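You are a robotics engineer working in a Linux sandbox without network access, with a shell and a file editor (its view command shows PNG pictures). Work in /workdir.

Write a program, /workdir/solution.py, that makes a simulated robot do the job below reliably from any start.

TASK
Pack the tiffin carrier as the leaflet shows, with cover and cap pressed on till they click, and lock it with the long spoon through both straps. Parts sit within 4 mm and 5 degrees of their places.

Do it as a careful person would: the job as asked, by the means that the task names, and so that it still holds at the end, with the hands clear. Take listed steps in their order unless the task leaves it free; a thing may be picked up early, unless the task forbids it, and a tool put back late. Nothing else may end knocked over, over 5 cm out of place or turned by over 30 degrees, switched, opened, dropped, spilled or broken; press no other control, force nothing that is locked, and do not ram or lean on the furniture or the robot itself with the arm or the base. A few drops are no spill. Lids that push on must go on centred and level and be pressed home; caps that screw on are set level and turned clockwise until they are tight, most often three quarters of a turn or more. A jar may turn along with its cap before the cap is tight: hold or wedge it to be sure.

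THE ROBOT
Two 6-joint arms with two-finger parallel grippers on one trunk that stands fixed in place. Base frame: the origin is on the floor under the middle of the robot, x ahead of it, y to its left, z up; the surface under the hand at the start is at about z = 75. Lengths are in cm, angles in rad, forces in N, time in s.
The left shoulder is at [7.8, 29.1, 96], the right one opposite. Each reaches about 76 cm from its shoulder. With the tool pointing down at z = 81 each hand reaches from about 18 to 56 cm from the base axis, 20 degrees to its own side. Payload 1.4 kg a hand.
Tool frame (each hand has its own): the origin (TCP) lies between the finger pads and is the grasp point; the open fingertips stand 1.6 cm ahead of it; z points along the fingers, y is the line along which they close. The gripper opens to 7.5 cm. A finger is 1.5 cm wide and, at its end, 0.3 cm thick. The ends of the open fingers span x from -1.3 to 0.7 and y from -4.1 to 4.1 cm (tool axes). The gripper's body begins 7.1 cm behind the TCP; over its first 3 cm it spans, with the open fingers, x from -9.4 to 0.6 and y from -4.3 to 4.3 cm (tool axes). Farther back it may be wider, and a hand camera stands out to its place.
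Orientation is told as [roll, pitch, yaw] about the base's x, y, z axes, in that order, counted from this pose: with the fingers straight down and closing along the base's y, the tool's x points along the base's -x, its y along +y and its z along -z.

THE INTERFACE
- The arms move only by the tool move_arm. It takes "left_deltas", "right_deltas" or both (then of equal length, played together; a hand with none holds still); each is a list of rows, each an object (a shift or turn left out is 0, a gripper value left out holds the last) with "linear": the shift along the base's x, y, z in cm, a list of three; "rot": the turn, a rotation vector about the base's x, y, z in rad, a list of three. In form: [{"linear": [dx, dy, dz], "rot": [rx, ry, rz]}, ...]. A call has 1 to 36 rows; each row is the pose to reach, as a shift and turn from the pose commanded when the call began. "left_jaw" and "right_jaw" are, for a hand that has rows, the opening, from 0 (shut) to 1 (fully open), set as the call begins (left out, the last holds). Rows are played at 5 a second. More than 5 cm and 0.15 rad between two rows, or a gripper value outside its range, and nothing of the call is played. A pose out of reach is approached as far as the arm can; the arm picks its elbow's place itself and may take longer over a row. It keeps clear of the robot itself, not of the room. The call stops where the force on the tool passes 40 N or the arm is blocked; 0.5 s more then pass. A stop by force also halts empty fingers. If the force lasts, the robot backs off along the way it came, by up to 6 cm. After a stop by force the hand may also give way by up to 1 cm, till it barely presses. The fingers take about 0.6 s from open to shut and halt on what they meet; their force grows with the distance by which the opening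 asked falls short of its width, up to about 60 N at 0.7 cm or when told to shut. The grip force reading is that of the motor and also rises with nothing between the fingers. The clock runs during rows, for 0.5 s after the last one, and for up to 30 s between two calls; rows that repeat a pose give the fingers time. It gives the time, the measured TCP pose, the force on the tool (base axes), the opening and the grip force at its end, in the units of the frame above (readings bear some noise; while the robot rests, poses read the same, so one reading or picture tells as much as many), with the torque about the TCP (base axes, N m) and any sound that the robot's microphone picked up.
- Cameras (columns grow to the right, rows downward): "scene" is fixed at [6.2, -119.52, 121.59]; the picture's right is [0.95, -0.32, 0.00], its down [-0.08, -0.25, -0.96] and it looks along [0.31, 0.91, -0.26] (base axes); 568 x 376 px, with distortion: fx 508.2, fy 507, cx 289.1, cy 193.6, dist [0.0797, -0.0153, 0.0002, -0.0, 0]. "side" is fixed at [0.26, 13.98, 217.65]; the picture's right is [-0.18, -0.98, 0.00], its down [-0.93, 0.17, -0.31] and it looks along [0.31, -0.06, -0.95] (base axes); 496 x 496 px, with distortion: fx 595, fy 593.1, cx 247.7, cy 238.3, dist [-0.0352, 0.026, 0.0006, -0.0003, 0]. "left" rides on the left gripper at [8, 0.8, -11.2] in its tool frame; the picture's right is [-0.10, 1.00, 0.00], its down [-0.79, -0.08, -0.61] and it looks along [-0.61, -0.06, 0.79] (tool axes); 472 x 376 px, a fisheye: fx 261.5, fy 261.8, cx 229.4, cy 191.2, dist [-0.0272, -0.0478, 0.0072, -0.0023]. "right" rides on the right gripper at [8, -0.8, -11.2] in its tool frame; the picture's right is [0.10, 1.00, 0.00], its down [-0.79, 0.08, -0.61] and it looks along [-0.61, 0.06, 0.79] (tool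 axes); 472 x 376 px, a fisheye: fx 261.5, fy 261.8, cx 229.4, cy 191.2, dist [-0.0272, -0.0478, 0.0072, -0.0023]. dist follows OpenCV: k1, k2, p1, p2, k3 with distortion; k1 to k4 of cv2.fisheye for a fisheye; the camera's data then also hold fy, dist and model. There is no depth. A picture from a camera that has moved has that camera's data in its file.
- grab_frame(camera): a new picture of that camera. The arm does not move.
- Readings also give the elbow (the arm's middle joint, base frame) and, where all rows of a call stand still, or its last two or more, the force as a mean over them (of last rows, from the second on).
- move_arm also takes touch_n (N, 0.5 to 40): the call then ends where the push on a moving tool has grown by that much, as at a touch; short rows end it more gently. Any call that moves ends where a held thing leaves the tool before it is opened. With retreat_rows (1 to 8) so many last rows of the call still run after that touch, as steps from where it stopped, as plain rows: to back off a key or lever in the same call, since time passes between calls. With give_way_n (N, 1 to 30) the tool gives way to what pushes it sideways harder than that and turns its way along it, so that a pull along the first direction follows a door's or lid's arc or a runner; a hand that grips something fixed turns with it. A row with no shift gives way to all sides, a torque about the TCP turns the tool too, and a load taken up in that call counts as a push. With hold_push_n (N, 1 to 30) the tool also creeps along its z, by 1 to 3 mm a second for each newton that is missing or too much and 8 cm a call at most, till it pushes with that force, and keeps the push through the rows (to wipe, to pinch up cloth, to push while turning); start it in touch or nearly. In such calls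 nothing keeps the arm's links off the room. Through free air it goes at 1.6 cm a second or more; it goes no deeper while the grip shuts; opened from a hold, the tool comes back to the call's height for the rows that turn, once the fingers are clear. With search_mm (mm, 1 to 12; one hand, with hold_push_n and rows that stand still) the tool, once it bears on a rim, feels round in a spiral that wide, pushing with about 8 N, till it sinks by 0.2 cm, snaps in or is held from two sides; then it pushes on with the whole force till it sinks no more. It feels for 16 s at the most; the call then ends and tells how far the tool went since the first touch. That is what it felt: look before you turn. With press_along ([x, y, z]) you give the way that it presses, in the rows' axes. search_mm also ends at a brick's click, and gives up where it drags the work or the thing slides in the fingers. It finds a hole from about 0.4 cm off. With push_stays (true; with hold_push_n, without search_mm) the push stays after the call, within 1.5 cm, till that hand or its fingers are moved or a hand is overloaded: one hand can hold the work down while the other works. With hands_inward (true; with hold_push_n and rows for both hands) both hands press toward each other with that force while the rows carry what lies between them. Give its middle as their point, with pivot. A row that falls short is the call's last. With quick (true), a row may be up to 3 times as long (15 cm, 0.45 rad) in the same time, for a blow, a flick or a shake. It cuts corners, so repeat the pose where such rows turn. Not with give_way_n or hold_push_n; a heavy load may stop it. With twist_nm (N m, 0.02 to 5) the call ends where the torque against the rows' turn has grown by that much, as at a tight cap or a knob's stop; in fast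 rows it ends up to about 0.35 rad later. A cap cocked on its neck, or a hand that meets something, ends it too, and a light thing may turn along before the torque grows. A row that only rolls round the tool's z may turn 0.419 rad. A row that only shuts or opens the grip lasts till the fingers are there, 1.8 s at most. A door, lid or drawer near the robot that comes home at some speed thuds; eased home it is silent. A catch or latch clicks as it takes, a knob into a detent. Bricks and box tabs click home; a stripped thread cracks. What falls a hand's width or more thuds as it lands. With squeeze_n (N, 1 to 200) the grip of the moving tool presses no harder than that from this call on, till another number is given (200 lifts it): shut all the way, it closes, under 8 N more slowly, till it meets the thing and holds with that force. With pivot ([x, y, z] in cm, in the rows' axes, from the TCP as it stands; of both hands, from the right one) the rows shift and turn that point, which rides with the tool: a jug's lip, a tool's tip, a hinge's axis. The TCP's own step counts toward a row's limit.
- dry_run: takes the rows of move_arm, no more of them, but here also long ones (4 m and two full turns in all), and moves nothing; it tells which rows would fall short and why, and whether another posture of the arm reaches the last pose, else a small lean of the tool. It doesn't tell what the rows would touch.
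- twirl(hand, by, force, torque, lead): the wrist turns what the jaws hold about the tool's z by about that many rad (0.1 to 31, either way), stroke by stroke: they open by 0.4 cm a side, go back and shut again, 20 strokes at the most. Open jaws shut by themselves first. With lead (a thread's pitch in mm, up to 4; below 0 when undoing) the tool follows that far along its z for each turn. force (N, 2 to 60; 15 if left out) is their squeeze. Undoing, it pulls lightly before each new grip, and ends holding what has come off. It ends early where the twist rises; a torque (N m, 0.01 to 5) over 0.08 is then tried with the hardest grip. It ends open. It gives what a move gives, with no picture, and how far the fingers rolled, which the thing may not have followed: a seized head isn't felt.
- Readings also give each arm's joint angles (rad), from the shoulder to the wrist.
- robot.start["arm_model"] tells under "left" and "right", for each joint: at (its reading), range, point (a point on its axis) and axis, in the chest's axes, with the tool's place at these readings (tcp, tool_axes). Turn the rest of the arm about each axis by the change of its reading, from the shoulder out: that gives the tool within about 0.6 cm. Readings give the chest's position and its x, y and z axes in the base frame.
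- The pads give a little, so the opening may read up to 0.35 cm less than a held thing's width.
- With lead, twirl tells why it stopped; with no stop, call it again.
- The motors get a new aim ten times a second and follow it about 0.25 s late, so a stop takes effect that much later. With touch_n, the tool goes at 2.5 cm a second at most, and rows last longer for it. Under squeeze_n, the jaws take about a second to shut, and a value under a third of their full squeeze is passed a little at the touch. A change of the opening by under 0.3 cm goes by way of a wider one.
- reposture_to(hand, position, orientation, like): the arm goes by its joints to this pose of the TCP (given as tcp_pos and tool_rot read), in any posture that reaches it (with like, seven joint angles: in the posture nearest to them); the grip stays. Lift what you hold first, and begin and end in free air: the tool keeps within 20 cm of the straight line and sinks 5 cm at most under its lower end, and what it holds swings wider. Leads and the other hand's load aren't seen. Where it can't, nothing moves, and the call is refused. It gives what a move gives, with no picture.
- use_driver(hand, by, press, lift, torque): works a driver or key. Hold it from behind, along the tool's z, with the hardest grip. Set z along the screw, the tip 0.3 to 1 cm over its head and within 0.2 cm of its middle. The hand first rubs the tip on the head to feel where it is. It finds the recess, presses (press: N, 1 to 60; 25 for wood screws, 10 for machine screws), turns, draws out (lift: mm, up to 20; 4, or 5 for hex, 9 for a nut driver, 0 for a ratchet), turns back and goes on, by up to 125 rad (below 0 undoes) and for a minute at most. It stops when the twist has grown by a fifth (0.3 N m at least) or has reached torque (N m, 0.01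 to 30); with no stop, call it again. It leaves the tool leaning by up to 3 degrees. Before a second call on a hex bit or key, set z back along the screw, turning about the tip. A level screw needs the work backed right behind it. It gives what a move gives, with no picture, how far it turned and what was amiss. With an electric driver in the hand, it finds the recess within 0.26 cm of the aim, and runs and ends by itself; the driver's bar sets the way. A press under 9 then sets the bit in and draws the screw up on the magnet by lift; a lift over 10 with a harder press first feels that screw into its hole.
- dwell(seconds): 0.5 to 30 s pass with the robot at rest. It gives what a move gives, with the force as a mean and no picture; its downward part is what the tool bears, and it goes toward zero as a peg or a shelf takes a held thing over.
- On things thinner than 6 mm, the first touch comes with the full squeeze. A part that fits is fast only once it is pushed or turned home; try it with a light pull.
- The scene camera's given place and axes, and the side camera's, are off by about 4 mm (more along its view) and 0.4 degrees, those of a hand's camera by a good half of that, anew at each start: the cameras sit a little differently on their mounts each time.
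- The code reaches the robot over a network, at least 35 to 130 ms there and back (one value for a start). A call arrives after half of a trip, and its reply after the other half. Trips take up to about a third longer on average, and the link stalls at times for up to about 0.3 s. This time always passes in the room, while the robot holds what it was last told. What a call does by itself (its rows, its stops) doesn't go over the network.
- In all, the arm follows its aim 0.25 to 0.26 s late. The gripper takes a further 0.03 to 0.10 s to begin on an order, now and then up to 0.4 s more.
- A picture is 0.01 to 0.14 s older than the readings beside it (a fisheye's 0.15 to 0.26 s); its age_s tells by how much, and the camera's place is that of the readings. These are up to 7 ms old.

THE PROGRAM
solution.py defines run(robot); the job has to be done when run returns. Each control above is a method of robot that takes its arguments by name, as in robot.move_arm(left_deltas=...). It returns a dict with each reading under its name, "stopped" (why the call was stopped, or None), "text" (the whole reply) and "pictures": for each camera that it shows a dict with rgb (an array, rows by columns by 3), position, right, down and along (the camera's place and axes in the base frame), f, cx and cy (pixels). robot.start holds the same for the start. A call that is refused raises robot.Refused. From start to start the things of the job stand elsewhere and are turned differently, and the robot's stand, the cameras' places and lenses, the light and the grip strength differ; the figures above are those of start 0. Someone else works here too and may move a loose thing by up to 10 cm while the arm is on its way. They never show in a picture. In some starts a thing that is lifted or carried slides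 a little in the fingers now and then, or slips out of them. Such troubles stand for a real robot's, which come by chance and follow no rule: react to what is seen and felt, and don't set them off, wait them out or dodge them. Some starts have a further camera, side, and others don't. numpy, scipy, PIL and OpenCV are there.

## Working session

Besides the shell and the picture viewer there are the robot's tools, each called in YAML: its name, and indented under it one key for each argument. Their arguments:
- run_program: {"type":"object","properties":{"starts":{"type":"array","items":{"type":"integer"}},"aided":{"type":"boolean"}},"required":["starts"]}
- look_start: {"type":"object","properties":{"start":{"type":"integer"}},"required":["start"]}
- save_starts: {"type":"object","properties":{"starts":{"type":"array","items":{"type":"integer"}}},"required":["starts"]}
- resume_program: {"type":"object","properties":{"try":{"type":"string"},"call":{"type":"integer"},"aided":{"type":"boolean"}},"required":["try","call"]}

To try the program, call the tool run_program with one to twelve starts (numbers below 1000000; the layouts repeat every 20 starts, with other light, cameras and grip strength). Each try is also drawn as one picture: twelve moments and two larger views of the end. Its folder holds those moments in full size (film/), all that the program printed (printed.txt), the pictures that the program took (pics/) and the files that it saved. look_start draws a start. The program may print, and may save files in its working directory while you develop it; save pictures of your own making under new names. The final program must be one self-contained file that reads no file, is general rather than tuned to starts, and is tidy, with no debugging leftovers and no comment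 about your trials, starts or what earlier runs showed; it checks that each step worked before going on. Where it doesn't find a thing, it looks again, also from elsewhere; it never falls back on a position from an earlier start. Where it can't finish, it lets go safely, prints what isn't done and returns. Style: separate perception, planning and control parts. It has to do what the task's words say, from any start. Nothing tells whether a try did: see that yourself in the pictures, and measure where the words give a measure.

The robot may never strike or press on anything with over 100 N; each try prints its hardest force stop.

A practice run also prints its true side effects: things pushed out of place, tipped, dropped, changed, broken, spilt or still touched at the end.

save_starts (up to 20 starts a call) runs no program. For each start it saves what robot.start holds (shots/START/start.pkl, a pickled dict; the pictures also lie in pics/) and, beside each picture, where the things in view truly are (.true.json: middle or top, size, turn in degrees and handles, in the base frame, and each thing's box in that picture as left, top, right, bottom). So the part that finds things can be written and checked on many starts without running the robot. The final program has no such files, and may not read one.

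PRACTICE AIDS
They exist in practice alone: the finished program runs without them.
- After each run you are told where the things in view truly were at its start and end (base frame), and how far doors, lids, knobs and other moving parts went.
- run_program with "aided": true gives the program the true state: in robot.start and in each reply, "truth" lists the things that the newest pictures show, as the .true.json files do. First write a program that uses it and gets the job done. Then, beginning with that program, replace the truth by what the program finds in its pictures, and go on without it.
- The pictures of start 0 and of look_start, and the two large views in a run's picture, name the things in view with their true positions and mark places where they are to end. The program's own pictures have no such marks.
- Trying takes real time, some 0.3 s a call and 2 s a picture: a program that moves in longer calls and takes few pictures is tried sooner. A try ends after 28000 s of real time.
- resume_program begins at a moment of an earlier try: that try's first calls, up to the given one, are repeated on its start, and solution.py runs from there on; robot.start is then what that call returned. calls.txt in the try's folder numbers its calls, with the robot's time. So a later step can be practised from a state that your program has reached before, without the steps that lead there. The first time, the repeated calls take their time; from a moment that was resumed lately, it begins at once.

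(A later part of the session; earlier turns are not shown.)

run_program:
  starts: [40,42,49,45,50,52,55,56,57,58,59,24]
  aided: true

```text
start 40: the program ran to its end; ended at 1059 s after 530 calls; force stops 0; side effects: none; picture: runs/034_start40/film.png
truly, at the start (base frame, cm): carrier frame middle [47.6, 3.5, 82.6], turned -116.0 degrees; dal tin middle [33.0, 21.8, 77.8], turned -93.0 degrees; rice tin middle [32.0, -16.4, 77.8], turned -171.0 degrees; bread tin middle [32.5, 36.7, 77.8], turned 92.0 degrees; pickle pot middle [45.6, 44.7, 77.1], turned 26.0 degrees; carrier lid middle [33.6, -33.9, 77.8], turned 73.0 degrees; locking spoon middle [48.0, -21.5, 76.9], turned -90.0 degrees; dal cover middle [33.1, 2.6, 75.7], turned 23.0 degrees; pot cap middle [42.5, 33.5, 76.3], turned -20.0 degrees; first tiffin board middle [39.2, 29.5, 75.4], turned -93.0 degrees; second tiffin board middle [42.0, -23.5, 76.0], turned -90.0 degrees; tumbler middle [58.0, 19.5, 79.6], turned -90.0 degrees; teaspoon middle [54.5, 33.0, 75.7], turned -84.0 degrees
truly, at the end (base frame, cm): carrier frame middle [45.4, -1.5, 82.6], turned -23.0 degrees; dal tin middle [45.4, -1.4, 77.4], turned -23.0 degrees; rice tin middle [45.4, -1.6, 81.4], turned 157.0 degrees; bread tin middle [45.4, -1.4, 85.4], turned 156.0 degrees; pickle pot middle [45.4, -1.4, 85.1], turned 179.0 degrees; carrier lid middle [45.4, -1.4, 89.4], turned 156.0 degrees; locking spoon middle [43.9, -0.9, 88.3], turned 156.0 degrees; dal cover middle [45.4, -1.4, 78.4], turned 30.0 degrees; pot cap middle [45.4, -1.4, 86.2], turned 166.0 degrees; holder cap middle [30.5, -48.4, 76.4], turned -49.0 degrees; toothpick holder middle [32.9, -46.1, 76.4], turned -46.0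 degrees; curry plate middle [34.6, -61.7, 76.4], turned -50.0 degrees; first tiffin board middle [39.2, 29.5, 75.4], turned -93.0 degrees; jug lid middle [53.2, -70.2, 97.0], turned 28.0 degrees; second tiffin board middle [42.0, -23.5, 76.0], turned -90.0 degrees; water jug middle [51.0, -71.4, 85.9], turned 28.0 degrees
Taking it up again: stopped in row 24 (left hand): the held thing left the tool; the commanded pose is now the measured one
Taking it up again: no clear way for the right hand
Taking it up again: stopped in row 13 (right hand): the held thing left the tool; the commanded pose is now the measured one
Taking it up again: the carrier is not where it was
Taking it up again: the carrier is not where it was
The carrier is packed and locked.

start 42: the program ran to its end; ended at 772 s after 410 calls; force stops 0; side effects: none; picture: runs/034_start42/film.png
truly, at the start (base frame, cm): carrier frame middle [54.4, 4.1, 82.6], turned -32.0 degrees; dal tin middle [41.9, 23.4, 77.8], turned 11.0 degrees; rice tin middle [39.6, -10.8, 77.8], turned -91.0 degrees; bread tin middle [40.2, 48.0, 77.8], turned -68.0 degrees; pickle pot middle [57.5, 52.3, 76.3], turned 177.0 degrees; carrier lid middle [46.1, -33.7, 77.8], turned 94.0 degrees; locking spoon middle [54.9, -21.3, 76.9], turned -85.0 degrees; dal cover middle [40.1, 5.4, 75.7], turned -82.0 degrees; pot cap middle [45.8, 35.1, 76.3], turned 117.0 degrees; holder cap middle [35.5, -48.4, 76.4], turned -49.0 degrees; toothpick holder middle [37.9, -46.1, 76.4], turned -46.0 degrees; first tiffin board middle [44.6, 32.5, 75.4], turned -89.0 degrees; curry plate middle [39.6, -61.7, 76.4], turned -50.0 degrees; teaspoon middle [59.5, 33.0, 75.7], turned -84.0 degrees; second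 tiffin board middle [49.1, -23.9, 76.0], turned -85.0 degrees; tumbler middle [63.0, 19.5, 79.6], turned -90.0 degrees
truly, at the end (base frame, cm): carrier frame middle [39.1, 5.2, 82.6], turned -67.0 degrees; dal tin middle [39.1, 5.2, 77.4], turned -67.0 degrees; rice tin middle [39.0, 5.3, 81.4], turned -67.0 degrees; bread tin middle [39.1, 5.3, 85.4], turned -67.0 degrees; pickle pot middle [39.0, 5.2, 85.1], turned -159.0 degrees; carrier lid middle [39.1, 5.2, 89.4], turned 113.0 degrees; locking spoon middle [39.6, 3.9, 88.3], turned -67.0 degrees; dal cover middle [39.1, 5.2, 78.4], turned -149.0 degrees; pot cap middle [39.0, 5.2, 86.2], turned 140.0 degrees; holder cap middle [35.5, -48.4, 76.4], turned -49.0 degrees; toothpick holder middle [37.9, -46.1, 76.4], turned -46.0 degrees; curry plate middle [39.6, -61.7, 76.4], turned -50.0 degrees; first tiffin board middle [44.6, 32.5, 75.4], turned -89.0 degrees; jug lid middle [58.2, -70.2, 97.0], turned 28.0 degrees; second tiffin board middle [49.1, -23.9, 76.0], turned -85.0 degrees; water jug middle [56.0, -71.4, 85.9], turned 28.0 degrees
Taking it up again: the right hand fell short
The carrier is packed and locked.

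start 49: the program ran to its end; ended at 836 s after 438 calls; force stops 0; side effects: none; picture: runs/034_start49/film.png
truly, at the start (base frame, cm): carrier frame middle [52.3, -13.0, 82.6], turned 12.0 degrees; dal tin middle [45.1, 3.0, 77.8], turned -90.0 degrees; rice tin middle [48.1, -28.0, 77.8], turned 21.0 degrees; bread tin middle [47.6, 22.3, 77.8], turned -95.0 degrees; pickle pot middle [57.6, 31.2, 76.3], turned -1.0 degrees; carrier lid middle [51.8, -52.9, 77.8], turned 167.0 degrees; locking spoon middle [62.4, -39.5, 76.9], turned -90.0 degrees; dal cover middle [57.3, 2.5, 76.5], turned -90.0 degrees; pot cap middle [37.7, 13.6, 75.9], turned -116.0 degrees; holder cap middle [40.4, -68.4, 76.4], turned -49.0 degrees; toothpick holder middle [42.8, -66.1, 76.4], turned -46.0 degrees; second tiffin board middle [56.4, -41.5, 76.0], turned -90.0 degrees; curry plate middle [44.6, -81.7, 76.4], turned -50.0 degrees
truly, at the end (base frame, cm): carrier frame middle [41.6, -11.6, 82.6], turned -22.0 degrees; dal tin middle [41.5, -11.6, 77.4], turned 158.0 degrees; rice tin middle [41.5, -11.6, 81.4], turned -22.0 degrees; bread tin middle [41.6, -11.4, 85.4], turned -22.0 degrees; pickle pot middle [41.6, -11.5, 85.1], turned -161.0 degrees; carrier lid middle [41.6, -11.5, 89.4], turned -22.0 degrees; locking spoon middle [42.9, -12.2, 88.3], turned -22.0 degrees; dal cover middle [41.5, -11.6, 78.4], turned -53.0 degrees; pot cap middle [41.6, -11.5, 86.2], turned -123.0 degrees; toothpick holder middle [42.8, -66.1, 76.4], turned -46.0 degrees; holder cap middle [40.4, -68.4, 76.4], turned -49.0 degrees; second tiffin board middle [56.4, -41.5, 76.0], turned -90.0 degrees
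The carrier is packed and locked.

start 45: the program ran to its end; ended at 1209 s after 672 calls; force stops 0; side effects: none; picture: runs/034_start45/film.png
truly, at the start (base frame, cm): carrier frame middle [57.1, 0.2, 82.6], turned -109.0 degrees; dal tin middle [38.6, 18.1, 77.8], turned -92.0 degrees; rice tin middle [39.7, -0.6, 77.0], turned 18.0 degrees; bread tin middle [35.7, 35.9, 77.8], turned -46.0 degrees; pickle pot middle [49.2, 43.0, 76.8], turned -172.0 degrees; carrier lid middle [42.2, -38.0, 77.8], turned 33.0 degrees; locking spoon middle [55.5, -24.8, 76.9], turned -81.0 degrees; dal cover middle [50.8, 17.2, 76.5], turned -92.0 degrees; pot cap middle [58.3, 45.8, 75.5], turned -107.0 degrees; toothpick holder middle [37.9, -51.1, 76.4], turned -46.0 degrees; holder cap middle [35.5, -53.4, 76.4], turned -49.0 degrees; first tiffin board middle [44.5, 25.9, 75.4], turned -92.0 degrees; second tiffin board middle [49.8, -27.7, 76.0], turned -81.0 degrees; curry plate middle [39.6, -66.7, 76.4], turned -50.0 degrees; teaspoon middle [59.5, 28.0, 75.7], turned -84.0 degrees; tumbler middle [63.0, 14.5, 79.6], turned -90.0 degrees
truly, at the end (base frame, cm): carrier frame middle [38.8, -3.4, 82.6], turned -67.0 degrees; dal tin middle [38.8, -3.5, 77.4], turned -67.0 degrees; rice tin middle [38.7, -3.4, 81.4], turned 113.0 degrees; bread tin middle [38.7, -3.3, 85.4], turned -67.0 degrees; pickle pot middle [38.8, -3.4, 85.1], turned 98.0 degrees; carrier lid middle [38.9, -3.2, 89.4], turned 113.0 degrees; locking spoon middle [39.4, -4.7, 88.3], turned -68.0 degrees; dal cover middle [38.8, -3.5, 78.4], turned 20.0 degrees; pot cap middle [38.8, -3.4, 86.2], turned -83.0 degrees; holder cap middle [35.5, -53.4, 76.4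], turned -49.0 degrees; toothpick holder middle [37.9, -51.1, 76.4], turned -46.0 degrees; curry plate middle [39.6, -66.7, 76.4], turned -50.0 degrees; first tiffin board middle [44.5, 25.9, 75.4], turned -92.0 degrees; second tiffin board middle [49.8, -27.7, 76.0], turned -81.0 degrees; jug lid middle [58.2, -75.2, 97.0], turned 28.0 degrees
Taking it up again: the pot does not go in
Taking it up again: the pot does not go in
The carrier is packed and locked.

start 50: the program ran to its end; ended at 2603 s after 700 calls; force stops 0; side effects: none; picture: runs/034_start50/film.png
truly, at the start (base frame, cm): carrier frame middle [45.2, -17.0, 82.6], turned -145.0 degrees; dal tin middle [43.4, 0.1, 77.8], turned -75.0 degrees; rice tin middle [43.0, -34.9, 77.8], turned -136.0 degrees; bread tin middle [42.6, 23.2, 77.8], turned 48.0 degrees; pickle pot middle [62.7, 29.7, 76.3], turned 117.0 degrees; carrier lid middle [41.3, -51.9, 77.8], turned -54.0 degrees; locking spoon middle [58.0, -43.0, 76.9], turned -92.0 degrees; dal cover middle [57.1, 3.2, 76.5], turned -90.0 degrees; pot cap middle [54.9, 19.7, 76.3], turned 175.0 degrees; second tiffin board middle [51.9, -44.9, 76.0], turned -92.0 degrees; first tiffin board middle [50.6, 11.7, 75.4], turned -90.0 degrees
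truly, at the end (base frame, cm): carrier frame middle [41.6, -15.3, 82.6], turned -89.0 degrees; dal tin middle [41.5, -15.3, 77.4], turned -89.0 degrees; rice tin middle [41.5, -15.4, 81.4], turned -89.0 degrees; bread tin middle [41.5, -15.3, 85.4], turned -89.0 degrees; pickle pot middle [66.5, 27.0, 76.8], turned 76.0 degrees; carrier lid middle [41.3, -51.9, 77.8], turned -54.0 degrees; locking spoon middle [58.0, -43.0, 76.9], turned -92.0 degrees; dal cover middle [41.5, -15.3, 78.4], turned -120.0 degrees; pot cap middle [54.9, 19.7, 76.3], turned 175.0 degrees; toothpick holder middle [42.8, -66.1, 76.4], turned -46.0 degrees; holder cap middle [40.4, -68.4, 76.4], turned -49.0 degrees; first tiffin board middle [50.6, 11.7, 75.4], turned -90.0 degrees; second tiffin board middle [51.9, -44.9, 76.0], turned -92.0 degrees
Taking it up again: stopped in row 8 (left hand): the held thing left the tool; the commanded pose is now the measured one
Taking it up again: the pot is not where it was
Taking it up again: no way to go on was found
Taking it up again: no way to go on was found
Taking it up again: no way to go on was found
Taking it up again: no way to go on was found
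Taking it up again: the pot is not where it was
BUDGET spent ['pot', 'cap', 'lid', 'spoon']

start 52: the program ran to its end; ended at 895 s after 454 calls; force stops 0; side effects: none; picture: runs/034_start52/film.png
truly, at the start (base frame, cm): carrier frame middle [58.2, 1.1, 82.6], turned -79.0 degrees; dal tin middle [42.2, -0.9, 77.0], turned 55.0 degrees; rice tin middle [43.6, -18.1, 77.8], turned -146.0 degrees; bread tin middle [36.1, 36.2, 77.8], turned 17.0 degrees; pickle pot middle [49.1, 37.8, 77.1], turned -76.0 degrees; carrier lid middle [41.6, -35.7, 77.8], turned 28.0 degrees; locking spoon middle [57.9, -25.4, 76.9], turned -89.0 degrees; dal cover middle [41.1, 17.9, 76.5], turned 106.0 degrees; pot cap middle [58.0, 38.8, 76.0], turned 13.0 degrees; holder cap middle [35.4, -53.4, 76.4], turned -49.0 degrees; toothpick holder middle [37.8, -51.1, 76.4], turned -46.0 degrees; first tiffin board middle [44.7, 26.4, 75.4], turned -94.0 degrees; curry plate middle [39.6, -66.7, 76.4], turned -50.0 degrees; second tiffin board middle [51.9, -27.5, 76.0], turned -89.0 degrees; tumbler middle [63.0, 14.5, 79.6], turned -90.0 degrees; teaspoon middle [59.5, 28.0, 75.7], turned -84.0 degrees
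truly, at the end (base frame, cm): carrier frame middle [38.2, -3.6, 82.6], turned -90.0 degrees; dal tin middle [38.1, -3.6, 77.4], turned 90.0 degrees; rice tin middle [38.2, -3.7, 81.4], turned -90.0 degrees; bread tin middle [38.2, -3.6, 85.4], turned -91.0 degrees; pickle pot middle [38.2, -3.7, 85.1], turned -167.0 degrees; carrier lid middle [38.1, -3.6, 89.4], turned 90.0 degrees; locking spoon middle [38.3, -5.0, 88.3], turned -90.0 degrees; dal cover middle [38.1, -3.6, 78.4], turned -164.0 degrees; pot cap middle [38.2, -3.7, 86.2], turned -131.0 degrees; holder cap middle [35.4, -53.4, 76.4], turned -49.0 degrees; toothpick holder middle [37.8, -51.1, 76.4], turned -46.0 degrees; curry plate middle [39.6, -66.7, 76.4], turned -50.0 degrees; first tiffin board middle [44.6, 25.9, 75.4], turned -94.0 degrees; second tiffin board middle [51.9, -27.5, 76.0], turned -89.0 degrees
Taking it up again: stopped in row 21 (left hand): the held thing left the tool; the commanded pose is now the measured one
The carrier is packed and locked.

start 55: the program ran to its end; ended at 2626 s after 700 calls; force stops 0; side effects: none; picture: runs/034_start55/film.png
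truly, at the start (base frame, cm): carrier frame middle [53.5, -9.7, 82.6], turned -42.0 degrees; dal tin middle [36.1, 7.1, 77.8], turned 31.0 degrees; rice tin middle [34.5, -12.9, 77.0], turned 134.0 degrees; bread tin middle [35.6, 24.3, 77.8], turned 45.0 degrees; pickle pot middle [52.9, 31.6, 77.1], turned -61.0 degrees; carrier lid middle [38.2, -49.9, 77.8], turned 173.0 degrees; locking spoon middle [54.6, -35.4, 76.9], turned -89.0 degrees; dal cover middle [50.9, 7.8, 76.5], turned -89.0 degrees; pot cap middle [48.6, 19.0, 76.3], turned -62.0 degrees; first tiffin board middle [44.3, 16.1, 75.4], turned -89.0 degrees; second tiffin board middle [48.6, -37.5, 76.0], turned -89.0 degrees; teaspoon middle [59.5, 18.0, 75.7], turned -84.0 degrees; tumbler middle [63.0, 4.5, 79.6], turned -90.0 degrees
truly, at the end (base frame, cm): carrier frame middle [44.9, -5.7, 82.6], turned -75.0 degrees; dal tin middle [44.9, -5.6, 77.4], turned 104.0 degrees; rice tin middle [14.6, -15.0, 6.6], turned 95.0 degrees; bread tin middle [35.6, 24.3, 77.8], turned 45.0 degrees; pickle pot middle [52.9, 31.7, 77.1], turned -61.0 degrees; carrier lid middle [38.2, -49.9, 77.8], turned 173.0 degrees; locking spoon middle [54.6, -35.4, 76.9], turned -89.0 degrees; dal cover middle [44.9, -5.6, 78.4], turned -107.0 degrees; pot cap middle [48.6, 19.1, 76.3], turned -62.0 degrees; first tiffin board middle [44.3, 16.2, 75.4], turned -89.0 degrees; tumbler middle [63.0, 4.5, 79.6], turned -90.0 degrees; second tiffin board middle [48.6, -37.5, 76.0], turned -89.0 degrees; bread crumb middle [69.8, -10.3, 75.2], turned 60.0 degrees; bread crumb middle [71.0, -10.0, 75.2], turned -90.0 degrees; bread crumb middle [71.4, -11.3, 75.2], turned -40.0 degrees; teaspoon middle [59.5,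 18.0, 75.7], turned -84.0 degrees
Taking it up again: the cover is not where it was
Taking it up again: stopped in row 13 (right hand): the held thing left the tool; the commanded pose is now the measured one
Taking it up again: the rice was not found
Taking it up again: the rice was not found
Taking it up again: the rice was not found
Taking it up again: the rice was not found
Taking it up again: the rice was not found
BUDGET spent ['rice', 'bread', 'pot', 'cap', 'lid', 'spoon']

start 56: the program ran to its end; ended at 784 s after 414 calls; force stops 0; side effects: none; picture: runs/034_start56/film.png
truly, at the start (base frame, cm): carrier frame middle [43.2, -6.9, 82.6], turned 71.0 degrees; dal tin middle [39.1, 10.4, 77.8], turned 44.0 degrees; rice tin middle [43.3, -28.5, 77.8], turned -179.0 degrees; bread tin middle [43.2, 28.4, 77.8], turned -89.0 degrees; pickle pot middle [44.5, 40.5, 76.3], turned 160.0 degrees; carrier lid middle [46.5, -44.9, 77.8], turned -166.0 degrees; locking spoon middle [58.0, -31.5, 76.9], turned -90.0 degrees; dal cover middle [55.6, 12.1, 76.5], turned -89.0 degrees; pot cap middle [55.3, 41.1, 75.5], turned 174.0 degrees; first tiffin board middle [49.0, 20.5, 75.4], turned -89.0 degrees; second tiffin board middle [52.0, -33.5, 76.0], turned -90.0 degrees; teaspoon middle [64.5, 23.0, 75.7], turned -84.0 degrees; tumbler middle [68.0, 9.5, 79.6], turned -90.0 degrees
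truly, at the end (base frame, cm): carrier frame middle [43.1, -6.9, 82.6], turned 70.0 degrees; dal tin middle [42.9, -7.0, 77.4], turned 70.0 degrees; rice tin middle [43.0, -7.0, 81.4], turned -110.0 degrees; bread tin middle [43.0, -6.8, 85.4], turned -110.0 degrees; pickle pot middle [43.1, -6.9, 85.1], turned 57.0 degrees; carrier lid middle [43.0, -6.9, 89.4], turned -110.0 degrees; locking spoon middle [42.5, -8.3, 88.3], turned -110.0 degrees; dal cover middle [42.9, -7.0, 78.4], turned -124.0 degrees; pot cap middle [43.1, -6.9, 86.2], turned 79.0 degrees; holder cap middle [40.4, -58.4, 76.4], turned -49.0 degrees; toothpick holder middle [42.8, -56.1, 76.4], turned -46.0 degrees; second tiffin board middle [52.0, -33.5, 76.0], turned -90.0 degrees; curry plate middle [44.6, -71.7, 76.4], turned -50.0 degrees
Taking it up again: the pot is not where it was
The carrier is packed and locked.

start 57: the program ran to its end; ended at 1090 s after 636 calls; force stops 0; side effects: none; picture: runs/034_start57/film.png
truly, at the start (base frame, cm): carrier frame middle [51.5, 2.7, 82.6], turned -89.0 degrees; dal tin middle [36.5, 24.3, 77.8], turned 151.0 degrees; rice tin middle [43.7, -13.1, 77.8], turned 75.0 degrees; bread tin middle [39.1, 45.7, 77.8], turned 26.0 degrees; pickle pot middle [50.5, 30.0, 77.1], turned -144.0 degrees; carrier lid middle [40.9, -29.8, 77.8], turned 151.0 degrees; locking spoon middle [56.5, -21.2, 76.9], turned -92.0 degrees; dal cover middle [51.5, 16.7, 76.5], turned -23.0 degrees; pot cap middle [35.4, 4.1, 75.5], turned 83.0 degrees; second tiffin board middle [50.5, -22.9, 76.0], turned -92.0 degrees; first tiffin board middle [45.8, 31.0, 75.4], turned -90.0 degrees; toothpick holder middle [37.8, -46.1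, 76.4], turned -46.0 degrees; tumbler middle [63.0, 19.5, 79.6], turned -90.0 degrees; holder cap middle [35.4, -48.4, 76.4], turned -49.0 degrees; teaspoon middle [59.5, 33.0, 75.7], turned -84.0 degrees
truly, at the end (base frame, cm): carrier frame middle [51.5, 2.7, 82.6], turned -89.0 degrees; dal tin middle [51.4, 2.8, 77.4], turned 91.0 degrees; rice tin middle [51.4, 2.7, 81.4], turned 91.0 degrees; bread tin middle [51.5, 2.7, 85.4], turned -89.0 degrees; pickle pot middle [51.6, 2.7, 85.1], turned 126.0 degrees; carrier lid middle [51.6, 2.8, 89.4], turned 91.0 degrees; locking spoon middle [51.5, 1.3, 88.3], turned -90.0 degrees; dal cover middle [51.4, 2.8, 78.4], turned -52.0 degrees; pot cap middle [51.6, 2.7, 86.2], turned 23.0 degrees; holder cap middle [35.4, -48.4, 76.4], turned -49.0 degrees; toothpick holder middle [37.8, -46.1, 76.4], turned -46.0 degrees; curry plate middle [39.6, -61.7, 76.4], turned -50.0 degrees; first tiffin board middle [45.8, 31.0, 75.4], turned -90.0 degrees; jug lid middle [58.2, -70.2, 97.0], turned 28.0 degrees; second tiffin board middle [50.5, -22.9, 76.0], turned -92.0 degrees; water jug middle [56.0, -71.4, 85.9], turned 28.0 degrees
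Taking it up again: the cap does not go in
Taking it up again: stopped in row 10 (right hand): the held thing left the tool; the commanded pose is now the measured one
The carrier is packed and locked.

start 58: the program ran to its end; ended at 1429 s after 671 calls; force stops 0; side effects: none; picture: runs/034_start58/film.png
truly, at the start (base frame, cm): carrier frame middle [49.9, -12.4, 82.6], turned -92.0 degrees; dal tin middle [33.6, 12.6, 77.8], turned 30.0 degrees; rice tin middle [37.6, -27.1, 77.8], turned -95.0 degrees; bread tin middle [33.0, 30.4, 77.8], turned 74.0 degrees; pickle pot middle [42.5, -2.7, 76.3], turned -168.0 degrees; carrier lid middle [36.2, -46.8, 77.8], turned -95.0 degrees; locking spoon middle [48.7, -37.9, 76.9], turned -95.0 degrees; dal cover middle [32.6, -12.5, 75.7], turned 148.0 degrees; pot cap middle [47.6, 26.6, 76.3], turned 58.0 degrees; first tiffin board middle [40.5, 17.6, 75.4], turned -91.0 degrees; second tiffin board middle [42.5, -39.4, 76.0], turned -95.0 degrees; tumbler middle [58.0, 4.5, 79.6], turned -90.0 degrees; teaspoon middle [54.5, 18.0, 75.7], turned -84.0 degrees; leaflet middle [71.6, -34.6, 88.3], turned -93.0 degrees
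truly, at the end (base frame, cm): carrier frame middle [35.1, -15.4, 82.6], turned -40.0 degrees; dal tin middle [35.0, -15.4, 77.4], turned -40.0 degrees; rice tin middle [35.1, -15.5, 81.4], turned -40.0 degrees; bread tin middle [35.1, -15.5, 85.4], turned -40.0 degrees; pickle pot middle [35.2, -15.6, 85.1], turned 138.0 degrees; carrier lid middle [35.2, -15.5, 89.4], turned -40.0 degrees; locking spoon middle [36.3, -16.4, 88.3], turned -40.0 degrees; dal cover middle [35.0, -15.4, 78.4], turned -118.0 degrees; pot cap middle [35.2, -15.6, 86.2], turned 90.0 degrees; toothpick holder middle [32.8, -61.1, 76.4], turned -46.0 degrees; holder cap middle [30.4, -63.4, 76.4], turned -49.0 degrees; second tiffin board middle [42.5, -39.4, 76.0], turned -95.0 degrees; curry plate middle [34.6, -76.7, 76.4], turned -50.0 degrees; first tiffin board middle [40.5, 17.6, 75.4], turned -91.0 degrees
Taking it up again: stopped in row 13 (left hand): the held thing left the tool; the commanded pose is now the measured one
Taking it up again: no way to go on was found
Taking it up again: no way to go on was found
Taking it up again: no way to go on was found
Taking it up again: no way to go on was found
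Taking it up again: no way to go on was found
Taking it up again: no way to go on was found
Taking it up again: no way to go on was found
Taking it up again: the cap is not where it was
Taking it up again: no way to go on was found
Taking it up again: no way to go on was found
Taking it up again: the carrier is not where it was
Taking it up again: stopped in row 10 (right hand): the held thing left the tool; the commanded pose is now the measured one
The carrier is packed and locked.

start 59: the program ran to its end; ended at 946 s after 464 calls; force stops 0; side effects: none; picture: runs/034_start59/film.png
truly, at the start (base frame, cm): carrier frame middle [47.9, 7.2, 82.6], turned -12.0 degrees; dal tin middle [27.6, 26.3, 77.8], turned 114.0 degrees; rice tin middle [28.1, -12.9, 77.8], turned 65.0 degrees; bread tin middle [26.9, 44.3, 77.8], turned -163.0 degrees; pickle pot middle [30.3, 11.8, 76.3], turned -106.0 degrees; carrier lid middle [34.4, -33.9, 77.8], turned -174.0 degrees; locking spoon middle [45.7, -21.2, 76.9], turned -91.0 degrees; dal cover middle [42.3, 22.5, 76.5], turned -90.0 degrees; pot cap middle [42.3, 46.7, 76.3], turned 93.0 degrees; first tiffin board middle [35.8, 31.0, 75.4], turned -90.0 degrees; tumbler middle [53.0, 19.5, 79.6], turned -90.0 degrees; second tiffin board middle [39.7, -23.1, 76.0], turned -91.0 degrees; teaspoon middle [49.5, 33.0, 75.7], turned -84.0 degrees; mug middle [66.5, 17.5, 79.7], turned 110.0 degrees; leaflet middle [63.2, -22.0, 88.3], turned -91.0 degrees
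truly, at the end (base frame, cm): carrier frame middle [37.0, 2.6, 82.6], turned 89.0 degrees; dal tin middle [36.9, 2.7, 77.4], turned 89.0 degrees; rice tin middle [36.9, 2.5, 81.4], turned 88.0 degrees; bread tin middle [37.0, 2.6, 85.4], turned 88.0 degrees; pickle pot middle [36.9, 2.5, 85.1], turned -45.0 degrees; carrier lid middle [36.9, 2.6, 89.4], turned -91.0 degrees; locking spoon middle [37.1, 1.1, 88.3], turned -91.0 degrees; dal cover middle [36.9, 2.7, 78.4], turned -1.0 degrees; pot cap middle [36.9, 2.5, 86.2], turned 171.0 degrees; holder cap middle [25.4, -48.4, 76.4], turned -49.0 degrees; toothpick holder middle [27.8, -46.1, 76.4], turned -46.0 degrees; curry plate middle [29.6, -61.7, 76.4], turned -50.0 degrees; first tiffin board middle [35.8, 31.0, 75.4], turned -90.0 degrees; jug lid middle [48.2, -70.2, 97.0], turned 28.0 degrees; water jug middle [46.0, -71.4, 85.9], turned 28.0 degrees; second tiffin board middle [39.7, -23.1, 76.0], turned -91.0 degrees
Taking it up again: the carrier is not where it was
Taking it up again: stopped in row 9 (right hand): the held thing left the tool; the commanded pose is now the measured one
Taking it up again: no clear way for the right hand
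The carrier is packed and locked.

start 24: the program ran to its end; ended at 1051 s after 552 calls; force stops 0; side effects: none; picture: runs/034_start24/film.png
truly, at the start (base frame, cm): carrier frame middle [41.9, -6.7, 82.6], turned 35.0 degrees; dal tin middle [32.7, 25.0, 77.8], turned -122.0 degrees; rice tin middle [34.3, -23.8, 77.8], turned -121.0 degrees; bread tin middle [40.4, 43.5, 77.0], turned -162.0 degrees; pickle pot middle [53.0, 36.4, 76.9], turned -14.0 degrees; carrier lid middle [35.0, -43.5, 77.8], turned 88.0 degrees; locking spoon middle [49.2, -32.8, 76.9], turned -95.0 degrees; dal cover middle [47.3, 12.5, 76.5], turned -90.0 degrees; pot cap middle [37.6, 7.7, 76.3], turned 153.0 degrees; second tiffin board middle [43.0, -34.2, 76.0], turned -95.0 degrees; first tiffin board middle [40.8, 21.0, 75.4], turned -90.0 degrees; tumbler middle [58.0, 9.5, 79.6], turned -90.0 degrees; teaspoon middle [54.5, 23.0, 75.7], turned -84.0 degrees
truly, at the end (base frame, cm): carrier frame middle [35.5, -5.4, 82.6], turned 65.0 degrees; dal tin middle [35.4, -5.3, 77.4], turned 65.0 degrees; rice tin middle [35.5, -5.4, 81.4], turned -116.0 degrees; bread tin middle [35.5, -5.4, 85.4], turned 66.0 degrees; pickle pot middle [35.5, -5.4, 85.1], turned 177.0 degrees; carrier lid middle [35.5, -5.4, 89.4], turned 64.0 degrees; locking spoon middle [34.8, -6.7, 88.3], turned -115.0 degrees; dal cover middle [35.4, -5.3, 78.4], turned -55.0 degrees; pot cap middle [35.5, -5.4, 86.2], turned 9.0 degrees; toothpick holder middle [32.8, -56.1, 76.4], turned -46.0 degrees; holder cap middle [30.4, -58.4, 76.4], turned -49.0 degrees; second tiffin board middle [43.0, -34.2, 76.0], turned -95.0 degrees; curry plate middle [34.6, -71.7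, 76.4], turned -50.0 degrees; first tiffin board middle [40.8, 21.1, 75.4], turned -90.0 degrees; jug lid middle [53.2, -80.2, 97.0], turned 28.0 degrees
Taking it up again: the bread does not go in
The carrier is packed and locked.
```

```bash
cd /workdir; for s in 40 50 52 55 57 58 59; do echo "--- $s"; grep -v "^      \| dry \|^\[ck" runs/034_start$s/calls.log | grep -B5 "TROUBLE stopped.*held thing" | cut -c1-150; done
```

```text
--- 40
56 move l 4 {'left_jaw': 0.0} [28.28, 21.22, 79.72] [0.2, 0.7, 3.9] 0.34  
57 move l 14  [28.23, 21.17, 82.32] [0.1, -0.2, -3.3] 0.34  
58 look l  dal 0.85/204/2 board1 0.90/22/1 rice 0.82/23/0 bread 0.89/27/0 cover 0.77/21/1 frame 0.86/67/1
   held [ 0.42  0.1   0.06 -0.01 -0.    0.05]
60 move l 25  [35.51, 13.2, 84.32] [-0.9, -0.7, -0.7] 0.0 [ 0.41  0.05  2.52 -0.13  1.28 -0.29] ['stopped in row 24 (left hand): the held thing left t
!! TROUBLE stopped in row 24 (left hand): the held thing left the tool; the commanded pose is now the measured one
--
!! TROUBLE no clear way for the right hand
379 move r 4 {'right_jaw': 0.0} [48.01, -28.82, 79.69] [0.4, -0.5, 0.0] 2.92  
380 move l 4 {'left_jaw': 0.6773333333333333} [24.04, 45.46, 102.92] [0.4, -0.3, -0.6] 5.08  
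== down spoon [ 38.48 -20.91  77.8 ] tilt 0.00 cost 0.2
382 move r 17  [40.95, -27.63, 81.2] [-0.7, -0.8, 0.0] 0.0 [-0.03  0.5   1.89  0.8   1.11 -1.62] ['stopped in row 13 (right hand): the held thing left
!! TROUBLE stopped in row 13 (right hand): the held thing left the tool; the commanded pose is now the measured one
--- 50
204 move l 4 {'left_jaw': 0.0} [62.32, 29.7, 76.88] [0.4, 0.8, 1.5] 3.48  
205 move l 9  [62.33, 29.68, 79.17] [-0.3, -1.0, -1.1] 3.48  
206 look l  pot 0.95/64/1 board1 0.86/27/1 cap 0.93/33/0
   held [-0.14 -0.01  0.26  0.01 -0.02 -0.01]
208 move l 23  [61.64, 20.33, 81.45] [-0.3, -0.7, 0.8] 0.0 [0.18 0.85 1.4  0.21 1.61 0.12] ['stopped in row 8 (left hand): the held thing left the too
!! TROUBLE stopped in row 8 (left hand): the held thing left the tool; the commanded pose is now the measured one
--- 52
36 move l 9  [37.93, 2.13, 81.14] [0.6, -0.3, -2.5] 0.33  
37 look l  dal 0.88/187/1 board1 0.91/32/0 bread 0.80/151/1 cover 0.96/49/1 frame 0.91/115/1
   held [-0.04  0.    0.2  -0.02 -0.01 -0.01]
== down dal [49.71 26.29 75.8 ] tilt 0.00 cost 1.7
39 move l 23  [46.33, 14.63, 84.94] [0.8, 0.0, -0.5] 0.0 [0.36 0.63 1.5  0.82 1.76 0.85] ['stopped in row 21 (left hand): the held thing left the tool
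!! TROUBLE stopped in row 21 (left hand): the held thing left the tool; the commanded pose is now the measured one
--- 55
183 move r 4 {'right_jaw': 0.0} [30.25, -15.04, 79.42] [0.4, -0.1, 3.1] 0.34  
184 move r 11  [30.36, -14.99, 82.1] [0.8, -0.2, -3.4] 0.34  
185 look r  rice 0.91/201/2 board1 0.91/37/1 dal 0.87/106/2 bread 0.62/204/1 cover 0.95/45/1 frame 0.87/126/4
   held [-0.17  0.11  0.11 -0.    0.   -0.04]
187 move r 30  [32.62, -12.24, 90.44] [0.6, 0.3, 0.2] 0.0 [ 0.38  0.07  2.11  0.74  0.93 -1.29] ['heard: thud', 'stopped in row 13 (right hand): the h
!! TROUBLE stopped in row 13 (right hand): the held thing left the tool; the commanded pose is now the measured one
--- 57
426 move r 11  [40.85, -29.95, 81.66] [-0.4, 0.1, -0.9] 0.68  
427 look r  lid 0.91/187/1 board1 0.89/46/2 board2 0.95/37/0 frame 0.81/28/0 spoon 0.75/134/3
   held [-0.02  0.1  -0.13 -0.01 -0.   -0.  ]
429 move r 27  [40.75, -20.41, 83.43] [-0.6, -0.7, -1.2] 0.68  
430 move r 27  [43.99, -15.9, 83.77] [0.7, -0.7, 0.3] 0.0 [ 0.34  0.27  2.28 -0.13  1.5  -0.13] ['stopped in row 10 (right hand): the held thing left 
!! TROUBLE stopped in row 10 (right hand): the held thing left the tool; the commanded pose is now the measured one
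--- 58
267 move l 9  [47.37, 27.31, 79.71] [-0.2, -0.1, -0.5] 4.04  
268 look l  cap 0.95/50/0 board1 0.96/55/2
   held [0.02 0.   0.18 0.01 0.   0.  ]
270 move l 29  [41.92, 5.95, 83.1] [-1.8, 1.3, 0.5] 4.04  
271 move l 29  [39.25, -0.2, 91.05] [1.9, -0.9, 0.6] 0.0 [ 0.71  0.63  1.26  0.98  1.47 -0.13] ['stopped in row 13 (left hand): the held thing left th
!! TROUBLE stopped in row 13 (left hand): the held thing left the tool; the commanded pose is now the measured one
--
561 move r 4 {'right_jaw': 0.0} [35.91, -47.18, 79.72] [0.5, 0.2, 1.2] 0.69  
562 move r 10  [36.04, -47.2, 82.17] [-0.1, 0.0, -0.8] 0.7  
563 look r  lid 0.95/176/0 board2 0.97/81/5 spoon 0.91/75/0
   held [ 0.05 -0.1   0.07 -0.01 -0.   -0.  ]
565 move r 23  [33.85, -40.51, 84.44] [0.2, 0.0, 0.1] 0.0 [-0.33  0.24  2.1   0.65  1.52 -0.43] ['stopped in row 10 (right hand): the held thing left 
!! TROUBLE stopped in row 10 (right hand): the held thing left the tool; the commanded pose is now the measured one
--- 59
359 move r 18  [36.43, -21.76, 89.53] [-0.8, 0.0, -1.4] 2.91  
361 move l 29  [27.16, 8.58, 103.44] [0.3, 1.0, -1.3] 5.03  
362 look l  spoon 0.93/82/0 lid 0.81/140/0 frame 0.76/148/1 board1 0.97/65/1 dal 0.65/72/4 rice 0.80/105/1 bread 0.82/96/1
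363 look r  spoon 0.81/60/1 lid 0.87/33/0 frame 0.85/121/3 board1 0.97/61/2 dal 0.65/71/4 bread 0.65/36/3
364 move r 11  [36.52, -20.21, 89.08] [0.1, -0.7, 0.1] 0.0 [ 0.12  0.18  2.01  0.86  0.96 -1.37] ['heard: thud', 'stopped in row 9 (right hand): the h
!! TROUBLE stopped in row 9 (right hand): the held thing left the tool; the commanded pose is now the measured one
```

```bash
cd /workdir/tmp; grep -v "^      \| dry " ../runs/034_start55/calls.log | sed -n '/== pick rice/,$p' | cut -c1-150 | sed -n 1,32p; python - <<'E'
import cv2,glob,numpy as np
fs=sorted(glob.glob('/workdir/runs/034_start55/film/*')); print(fs)
E
```

```text
== pick rice right 0.7 final
175 move r 24 {'right_jaw': 0.30666666666666664} [34.25, -11.92, 86.76] [1.3, 0.5, -0.1] 2.34  
176 move r 24 {'right_jaw': 0.30666666666666664} [30.35, -15.18, 85.41] [-0.2, -0.1, -0.1] 2.34  
177 look r  rice 0.83/270/6 board1 0.94/63/2 dal 0.78/159/3 bread 0.61/216/1 cover 0.96/48/1 frame 0.86/170/8
178 move r 9  [30.15, -15.03, 81.67] [-0.8, -0.7, 0.4] 2.34  
179 look r  rice 0.90/236/1 board1 0.92/51/3 cap 0.72/21/0 dal 0.81/125/4 bread 0.60/184/2 cover 0.89/37/1 frame 0.88/135/4
180 move r 6  [30.19, -14.98, 81.62] [-0.1, 0.2, 0.6] 2.34  
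181 move r 8  [30.21, -15.04, 80.4] [-0.4, 0.1, 0.6] 2.34  
182 move r 9  [30.24, -15.07, 79.42] [-0.2, 0.0, 0.7] 2.34  
   sunk [-0.02  0.02  0.07 -0.   -0.01  0.  ]
183 move r 4 {'right_jaw': 0.0} [30.25, -15.04, 79.42] [0.4, -0.1, 3.1] 0.34  
184 move r 11  [30.36, -14.99, 82.1] [0.8, -0.2, -3.4] 0.34  
185 look r  rice 0.91/201/2 board1 0.91/37/1 dal 0.87/106/2 bread 0.62/204/1 cover 0.95/45/1 frame 0.87/126/4
   held [-0.17  0.11  0.11 -0.    0.   -0.04]
[ck 185]
187 move r 30  [32.62, -12.24, 90.44] [0.6, 0.3, 0.2] 0.0 [ 0.38  0.07  2.11  0.74  0.93 -1.29] ['heard: thud', 'stopped in row 13 (right hand): the h
!! TROUBLE stopped in row 13 (right hand): the held thing left the tool; the commanded pose is now the measured one
[ck 187]
188 repo r 0 {'hand': 'right', 'position': [32.62, -12.24, 90.44], 'orientation': [-0.072, -0.668, 1.777], 'like': [0.384, 0.065, 0.0, 2.11, 0.742, 0.
189 move r 4 {'right_jaw': 0.0} [32.61, -12.22, 90.44] [-0.2, -0.2, 0.7] 0.0  
190 move l 4 {'left_jaw': 1.0} [23.36, 46.31, 103.17] [0.4, -0.4, -0.3] 7.5  
191 move r 4 {'right_jaw': 0.2} [32.62, -12.24, 90.44] [-0.5, -0.5, -0.3] 1.5  
193 move r 24  [36.09, -10.2, 89.03] [-0.3, -0.9, -0.8] 1.5  
194 look r  board1 0.93/28/0 board2 0.92/33/1 dal 0.75/133/3 bread 0.67/163/2 frame 0.86/78/10 spoon 0.69/26/0
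196 move r 15  [36.95, -9.97, 89.2] [-1.1, -0.6, -0.6] 1.5  
197 look r  board1 0.90/66/0 board2 0.97/76/2 cap 0.95/77/1 dal 0.72/148/5 cover 0.92/46/1 pot 0.96/86/1 frame 0.90/123/3 spoon 0.83/131/1
   search rice 0.26 (array([45.1 , -5.63, 75.42]), array([-0., -0.,  1.]))
199 move r 31  [24.12, -46.9, 103.1] [-0.5, 0.2, -0.7] 1.5  
201 move l 21  [29.97, 18.82, 100.16] [-0.7, 0.6, -0.7] 7.5  
202 move l 21  [35.74, -9.61, 89.24] [-0.9, 0.5, -0.1] 7.5  
203 look l  board2 0.92/36/1 lid 0.88/24/2 dal 0.90/195/16 cover 0.97/65/4 frame 0.87/157/4
   search rice 0.48 (array([45.15, -5.55, 75.45]), array([-0.01, -0.  ,  1.  ]))
['/workdir/runs/034_start55/film/00_0s.png', '/workdir/runs/034_start55/film/01_74s.png', '/workdir/runs/034_start55/film/02_130s.png', '/workdir/runs/034_start55/film/03_205s.png', '/workdir/runs/034_start55/film/04_329s.png', '/workdir/runs/034_start55/film/05_543s.png', '/workdir/runs/034_start55/film/06_869s.png', '/workdir/runs/034_start55/film/07_1100s.png', '/workdir/runs/034_start55/film/08_1403s.png', '/workdir/runs/034_start55/film/09_1765s.png', '/workdir/runs/034_start55/film/10_2181s.png', '/workdir/runs/034_start55/film/11_2626s.png']
```

View /workdir/runs/034_start55/film.png

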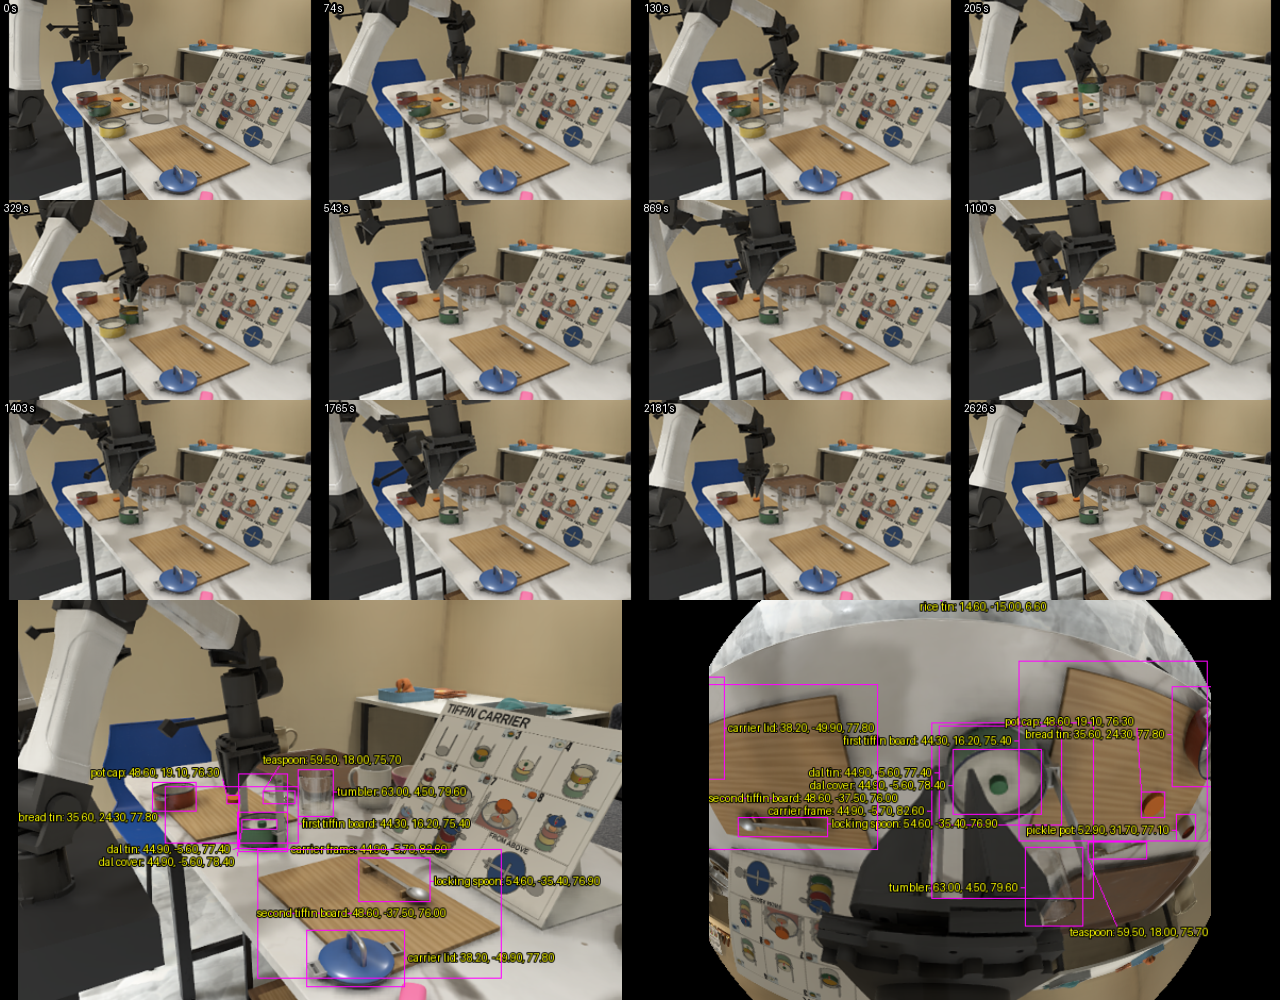

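```bash
cd /workdir; grep -v "^      \|^\[ck" runs/034_start40/calls.log | sed -n '/== pick spoon/,$p' | cut -c1-165 | grep -v "move . 6 \|sunk" | sed -n '8,85p'
```

```text
377 move r 9  [47.99, -28.82, 79.67] [1.2, -0.1, -0.1] 2.92  
378 look r  spoon 0.94/79/1 board2 0.94/47/2 frame 0.64/23/5
   held [ 0.08 -0.01  0.48  0.01  0.01  0.01]
!! TROUBLE no clear way for the right hand
379 move r 4 {'right_jaw': 0.0} [48.01, -28.82, 79.69] [0.4, -0.5, 0.0] 2.92  
380 move l 4 {'left_jaw': 0.6773333333333333} [24.04, 45.46, 102.92] [0.4, -0.3, -0.6] 5.08  
== down spoon [ 38.48 -20.91  77.8 ] tilt 0.00 cost 0.2
382 move r 17  [40.95, -27.63, 81.2] [-0.7, -0.8, 0.0] 0.0 [-0.03  0.5   1.89  0.8   1.11 -1.62] ['stopped in row 13 (right hand): the held thing left the tool; the 
!! TROUBLE stopped in row 13 (right hand): the held thing left the tool; the commanded pose is now the measured one
383 repo r 0 {'hand': 'right', 'position': [40.95, -27.63, 81.2], 'orientation': [0.026, -0.464, 1.574], 'like': [-0.031, 0.499, 0.0, 1.89, 0.799, 1.108, -1.623]} [4
384 move r 4 {'right_jaw': 0.0} [40.98, -27.66, 81.2] [-0.3, -0.3, -0.9] 0.0  
385 move l 4 {'left_jaw': 0.6773333333333333} [24.06, 45.45, 102.92] [-0.3, -0.9, -0.6] 5.08  
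386 move r 4 {'right_jaw': 0.2} [41.0, -27.66, 81.21] [0.4, 0.5, -0.7] 1.5  
388 move r 28  [40.36, -19.87, 88.96] [-0.8, 0.3, 0.7] 1.5  
389 look r  board1 0.94/31/2 board2 0.96/69/1 lid 0.81/105/1 dal 0.51/133/3 rice 0.87/131/2 bread 0.68/84/0 frame 0.82/124/2
391 move r 15  [41.27, -20.03, 89.07] [-0.6, -0.2, -0.5] 1.5  
392 look r  board2 0.92/74/1 lid 0.90/43/2 dal 0.25/64/0 rice 0.85/80/2 bread 0.68/57/1 frame 0.77/119/2
   search spoon 0.99 (array([ 44.05, -21.26,  76.16]), array([-0.  ,  0.03,  1.  ]))
392 look r  spoon 0.97/100/1 board2 0.92/73/1 lid 0.88/43/1 dal 0.25/64/0 rice 0.86/80/2 bread 0.67/57/1 frame 0.77/119/2
== locate spoon True [ 44.05 -21.26  76.16] [-0.    0.03  1.  ]
== pick spoon right 6.6 final
394 move r 14 {'right_jaw': 0.6693333333333332} [44.36, -27.58, 83.96] [-1.1, 0.2, 0.0] 5.0  
395 look r  spoon 0.93/60/1 board2 0.93/50/2
396 move r 10  [44.21, -27.66, 79.05] [0.6, -0.5, 1.2] 5.0  
397 look r  spoon 0.93/62/4 board2 0.95/42/1
399 move r 5  [43.97, -27.46, 78.8] [0.0, -1.1, 0.7] 5.0  
400 move r 9  [43.99, -27.46, 77.55] [-0.7, -1.0, -0.3] 5.0  
401 move r 4 {'right_jaw': 0.0} [44.05, -27.43, 77.5] [-0.2, -0.7, 0.9] 2.88  
402 move r 9  [44.05, -27.51, 79.76] [1.3, 0.0, -1.1] 2.88  
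403 look r  spoon 0.91/52/1 board2 0.94/45/1
   held [-0.04 -0.01  0.36  0.02 -0.01 -0.  ]
405 move r 29  [33.35, -17.9, 82.54] [0.3, 0.3, -0.4] 2.88  
406 move r 29  [28.1, -5.8, 79.83] [-0.1, -0.2, 0.2] 2.88  
407 move r 29  [23.51, 7.18, 89.97] [-0.5, -1.6, -0.8] 2.88  
408 look r  spoon 0.92/52/1 board1 0.92/41/0
!! TROUBLE the carrier is not where it was
409 move r 4 {'right_jaw': 0.0} [23.5, 7.19, 89.97] [-0.2, -1.4, -1.7] 2.88  
410 move r 5  [23.5, 7.2, 89.97] [0.5, -0.3, -0.1] 2.88  
411 move l 4 {'left_jaw': 0.6773333333333333} [24.05, 45.45, 102.92] [0.1, 0.2, -0.1] 5.08  
413 move l 31  [44.83, 13.22, 96.64] [-1.8, -0.3, -0.5] 5.08  
414 look l  board2 0.89/63/1 lid 0.79/162/5 dal 0.80/136/1 rice 0.73/132/2 bread 0.65/125/2 spoon 0.77/109/5
   search frame 0.70 (array([45.44, -1.7 , 75.02]), array([-0.,  0.,  1.]))
   search frame 0.70 (array([45.44, -1.7 , 75.02]), array([-0.,  0.,  1.]))
416 move l 13  [39.43, 16.54, 99.32] [-0.2, -0.8, 0.6] 5.08  
417 look l  board2 0.92/67/2 lid 0.82/166/1 dal 0.68/131/2 rice 0.68/116/0 bread 0.77/116/0 spoon 0.74/108/6
   search frame 1.30 (array([45.43, -1.66, 75.01]), array([-0.,  0.,  1.]))
417 look l  lid 0.84/154/1 frame 0.72/193/1 board2 0.92/67/1 dal 0.68/131/2 rice 0.68/118/0 bread 0.75/115/0 spoon 0.76/108/5
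== locate frame True [45.43 -1.67 75.01] [-0.  0.  1.]
418 look r  spoon 0.90/52/2 board1 0.93/41/0
!! TROUBLE the carrier is not where it was
419 move r 4 {'right_jaw': 0.0} [23.5, 7.28, 90.0] [-0.9, -0.4, 0.4] 2.88  
420 move l 4 {'left_jaw': 0.6773333333333333} [39.42, 16.54, 99.33] [0.7, 0.4, 0.8] 5.08  
422 move l 13  [44.81, 13.03, 96.66] [-1.7, -0.1, -0.7] 5.08  
423 look l  board2 0.92/63/1 lid 0.86/142/0 dal 0.81/135/0 rice 0.67/131/2 bread 0.67/125/2 spoon 0.83/108/2
   search frame 0.75 (array([45.37, -1.7 , 74.99]), array([-0.,  0.,  1.]))
   search frame 0.75 (array([45.37, -1.7 , 74.99]), array([-0.,  0.,  1.]))
425 move l 13  [39.41, 16.46, 99.51] [1.1, -0.5, 0.4] 5.08  
426 look l  board2 0.89/66/1 lid 0.85/160/1 dal 0.68/131/2 rice 0.65/119/0 bread 0.75/116/0 spoon 0.74/108/3
   search frame 1.35 (array([45.39, -1.74, 74.98]), array([-0.,  0.,  1.]))
426 look l  lid 0.83/144/1 frame 0.72/194/2 board2 0.89/66/1 dal 0.63/118/3 rice 0.61/125/4 bread 0.73/118/2 spoon 0.75/108/2
== locate frame True [45.4  -1.71 74.98] [-0.  0.  1.]
== down spoon [32.38  3.17 77.  ] tilt 0.00 cost 0.2
428 move l 26  [24.1, 45.17, 102.99] [-1.1, 0.0, 0.0] 5.08  
430 move r 30  [32.57, 9.18, 79.84] [-1.2, -1.6, 0.0] 2.88  
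431 look r  spoon 0.81/52/1 board1 0.95/40/1 dal 0.54/25/0 frame 0.75/20/1
432 move r 10  [32.61, 9.42, 77.68] [-0.8, 0.4, -0.3] 2.88  
433 move r 7  [32.29, 9.5, 76.94] [0.9, 0.3, 3.1] 2.88  
434 move r 4 {'squeeze_n': 200, 'right_jaw': 0.5173333333333333} [32.62, 9.55, 77.02] [0.4, -0.1, 3.0] 3.88  
435 move r 10  [32.38, 9.58, 82.69] [0.7, -0.6, 0.2] 3.88  
436 look r  spoon 0.78/62/1 board1 0.95/44/3 rice 0.74/27/6
438 move r 22  [27.69, -17.8, 97.89] [0.3, 1.3, 1.0] 3.88  
439 move r 22  [24.47, -45.76, 103.07] [-0.3, 0.8, -0.6] 3.88  
441 move l 30  [31.91, 4.01, 89.1] [-0.5, 0.9, 0.8] 5.08  
442 look l  board2 0.92/26/0 lid 0.88/99/12 dal 0.65/83/3 rice 0.72/88/15 bread 0.70/75/4 frame 0.80/114/0
444 move l 15  [32.46, 3.65, 89.01] [-0.4, 0.5, -0.2] 5.08  
445 look l  board1 0.92/40/2 board2 0.96/58/2 lid 0.78/25/1 dal 0.54/86/5 rice 0.92/80/13 bread 0.86/42/3 frame 0.85/62/3
   search spoon 0.21 (array([32.52,  3.64, 75.4 ]), array([ 0.  , -0.02,  1.  ]))
447 move l 18  [29.51, 26.17, 98.24] [0.0, -0.3, 0.0] 5.08  
```

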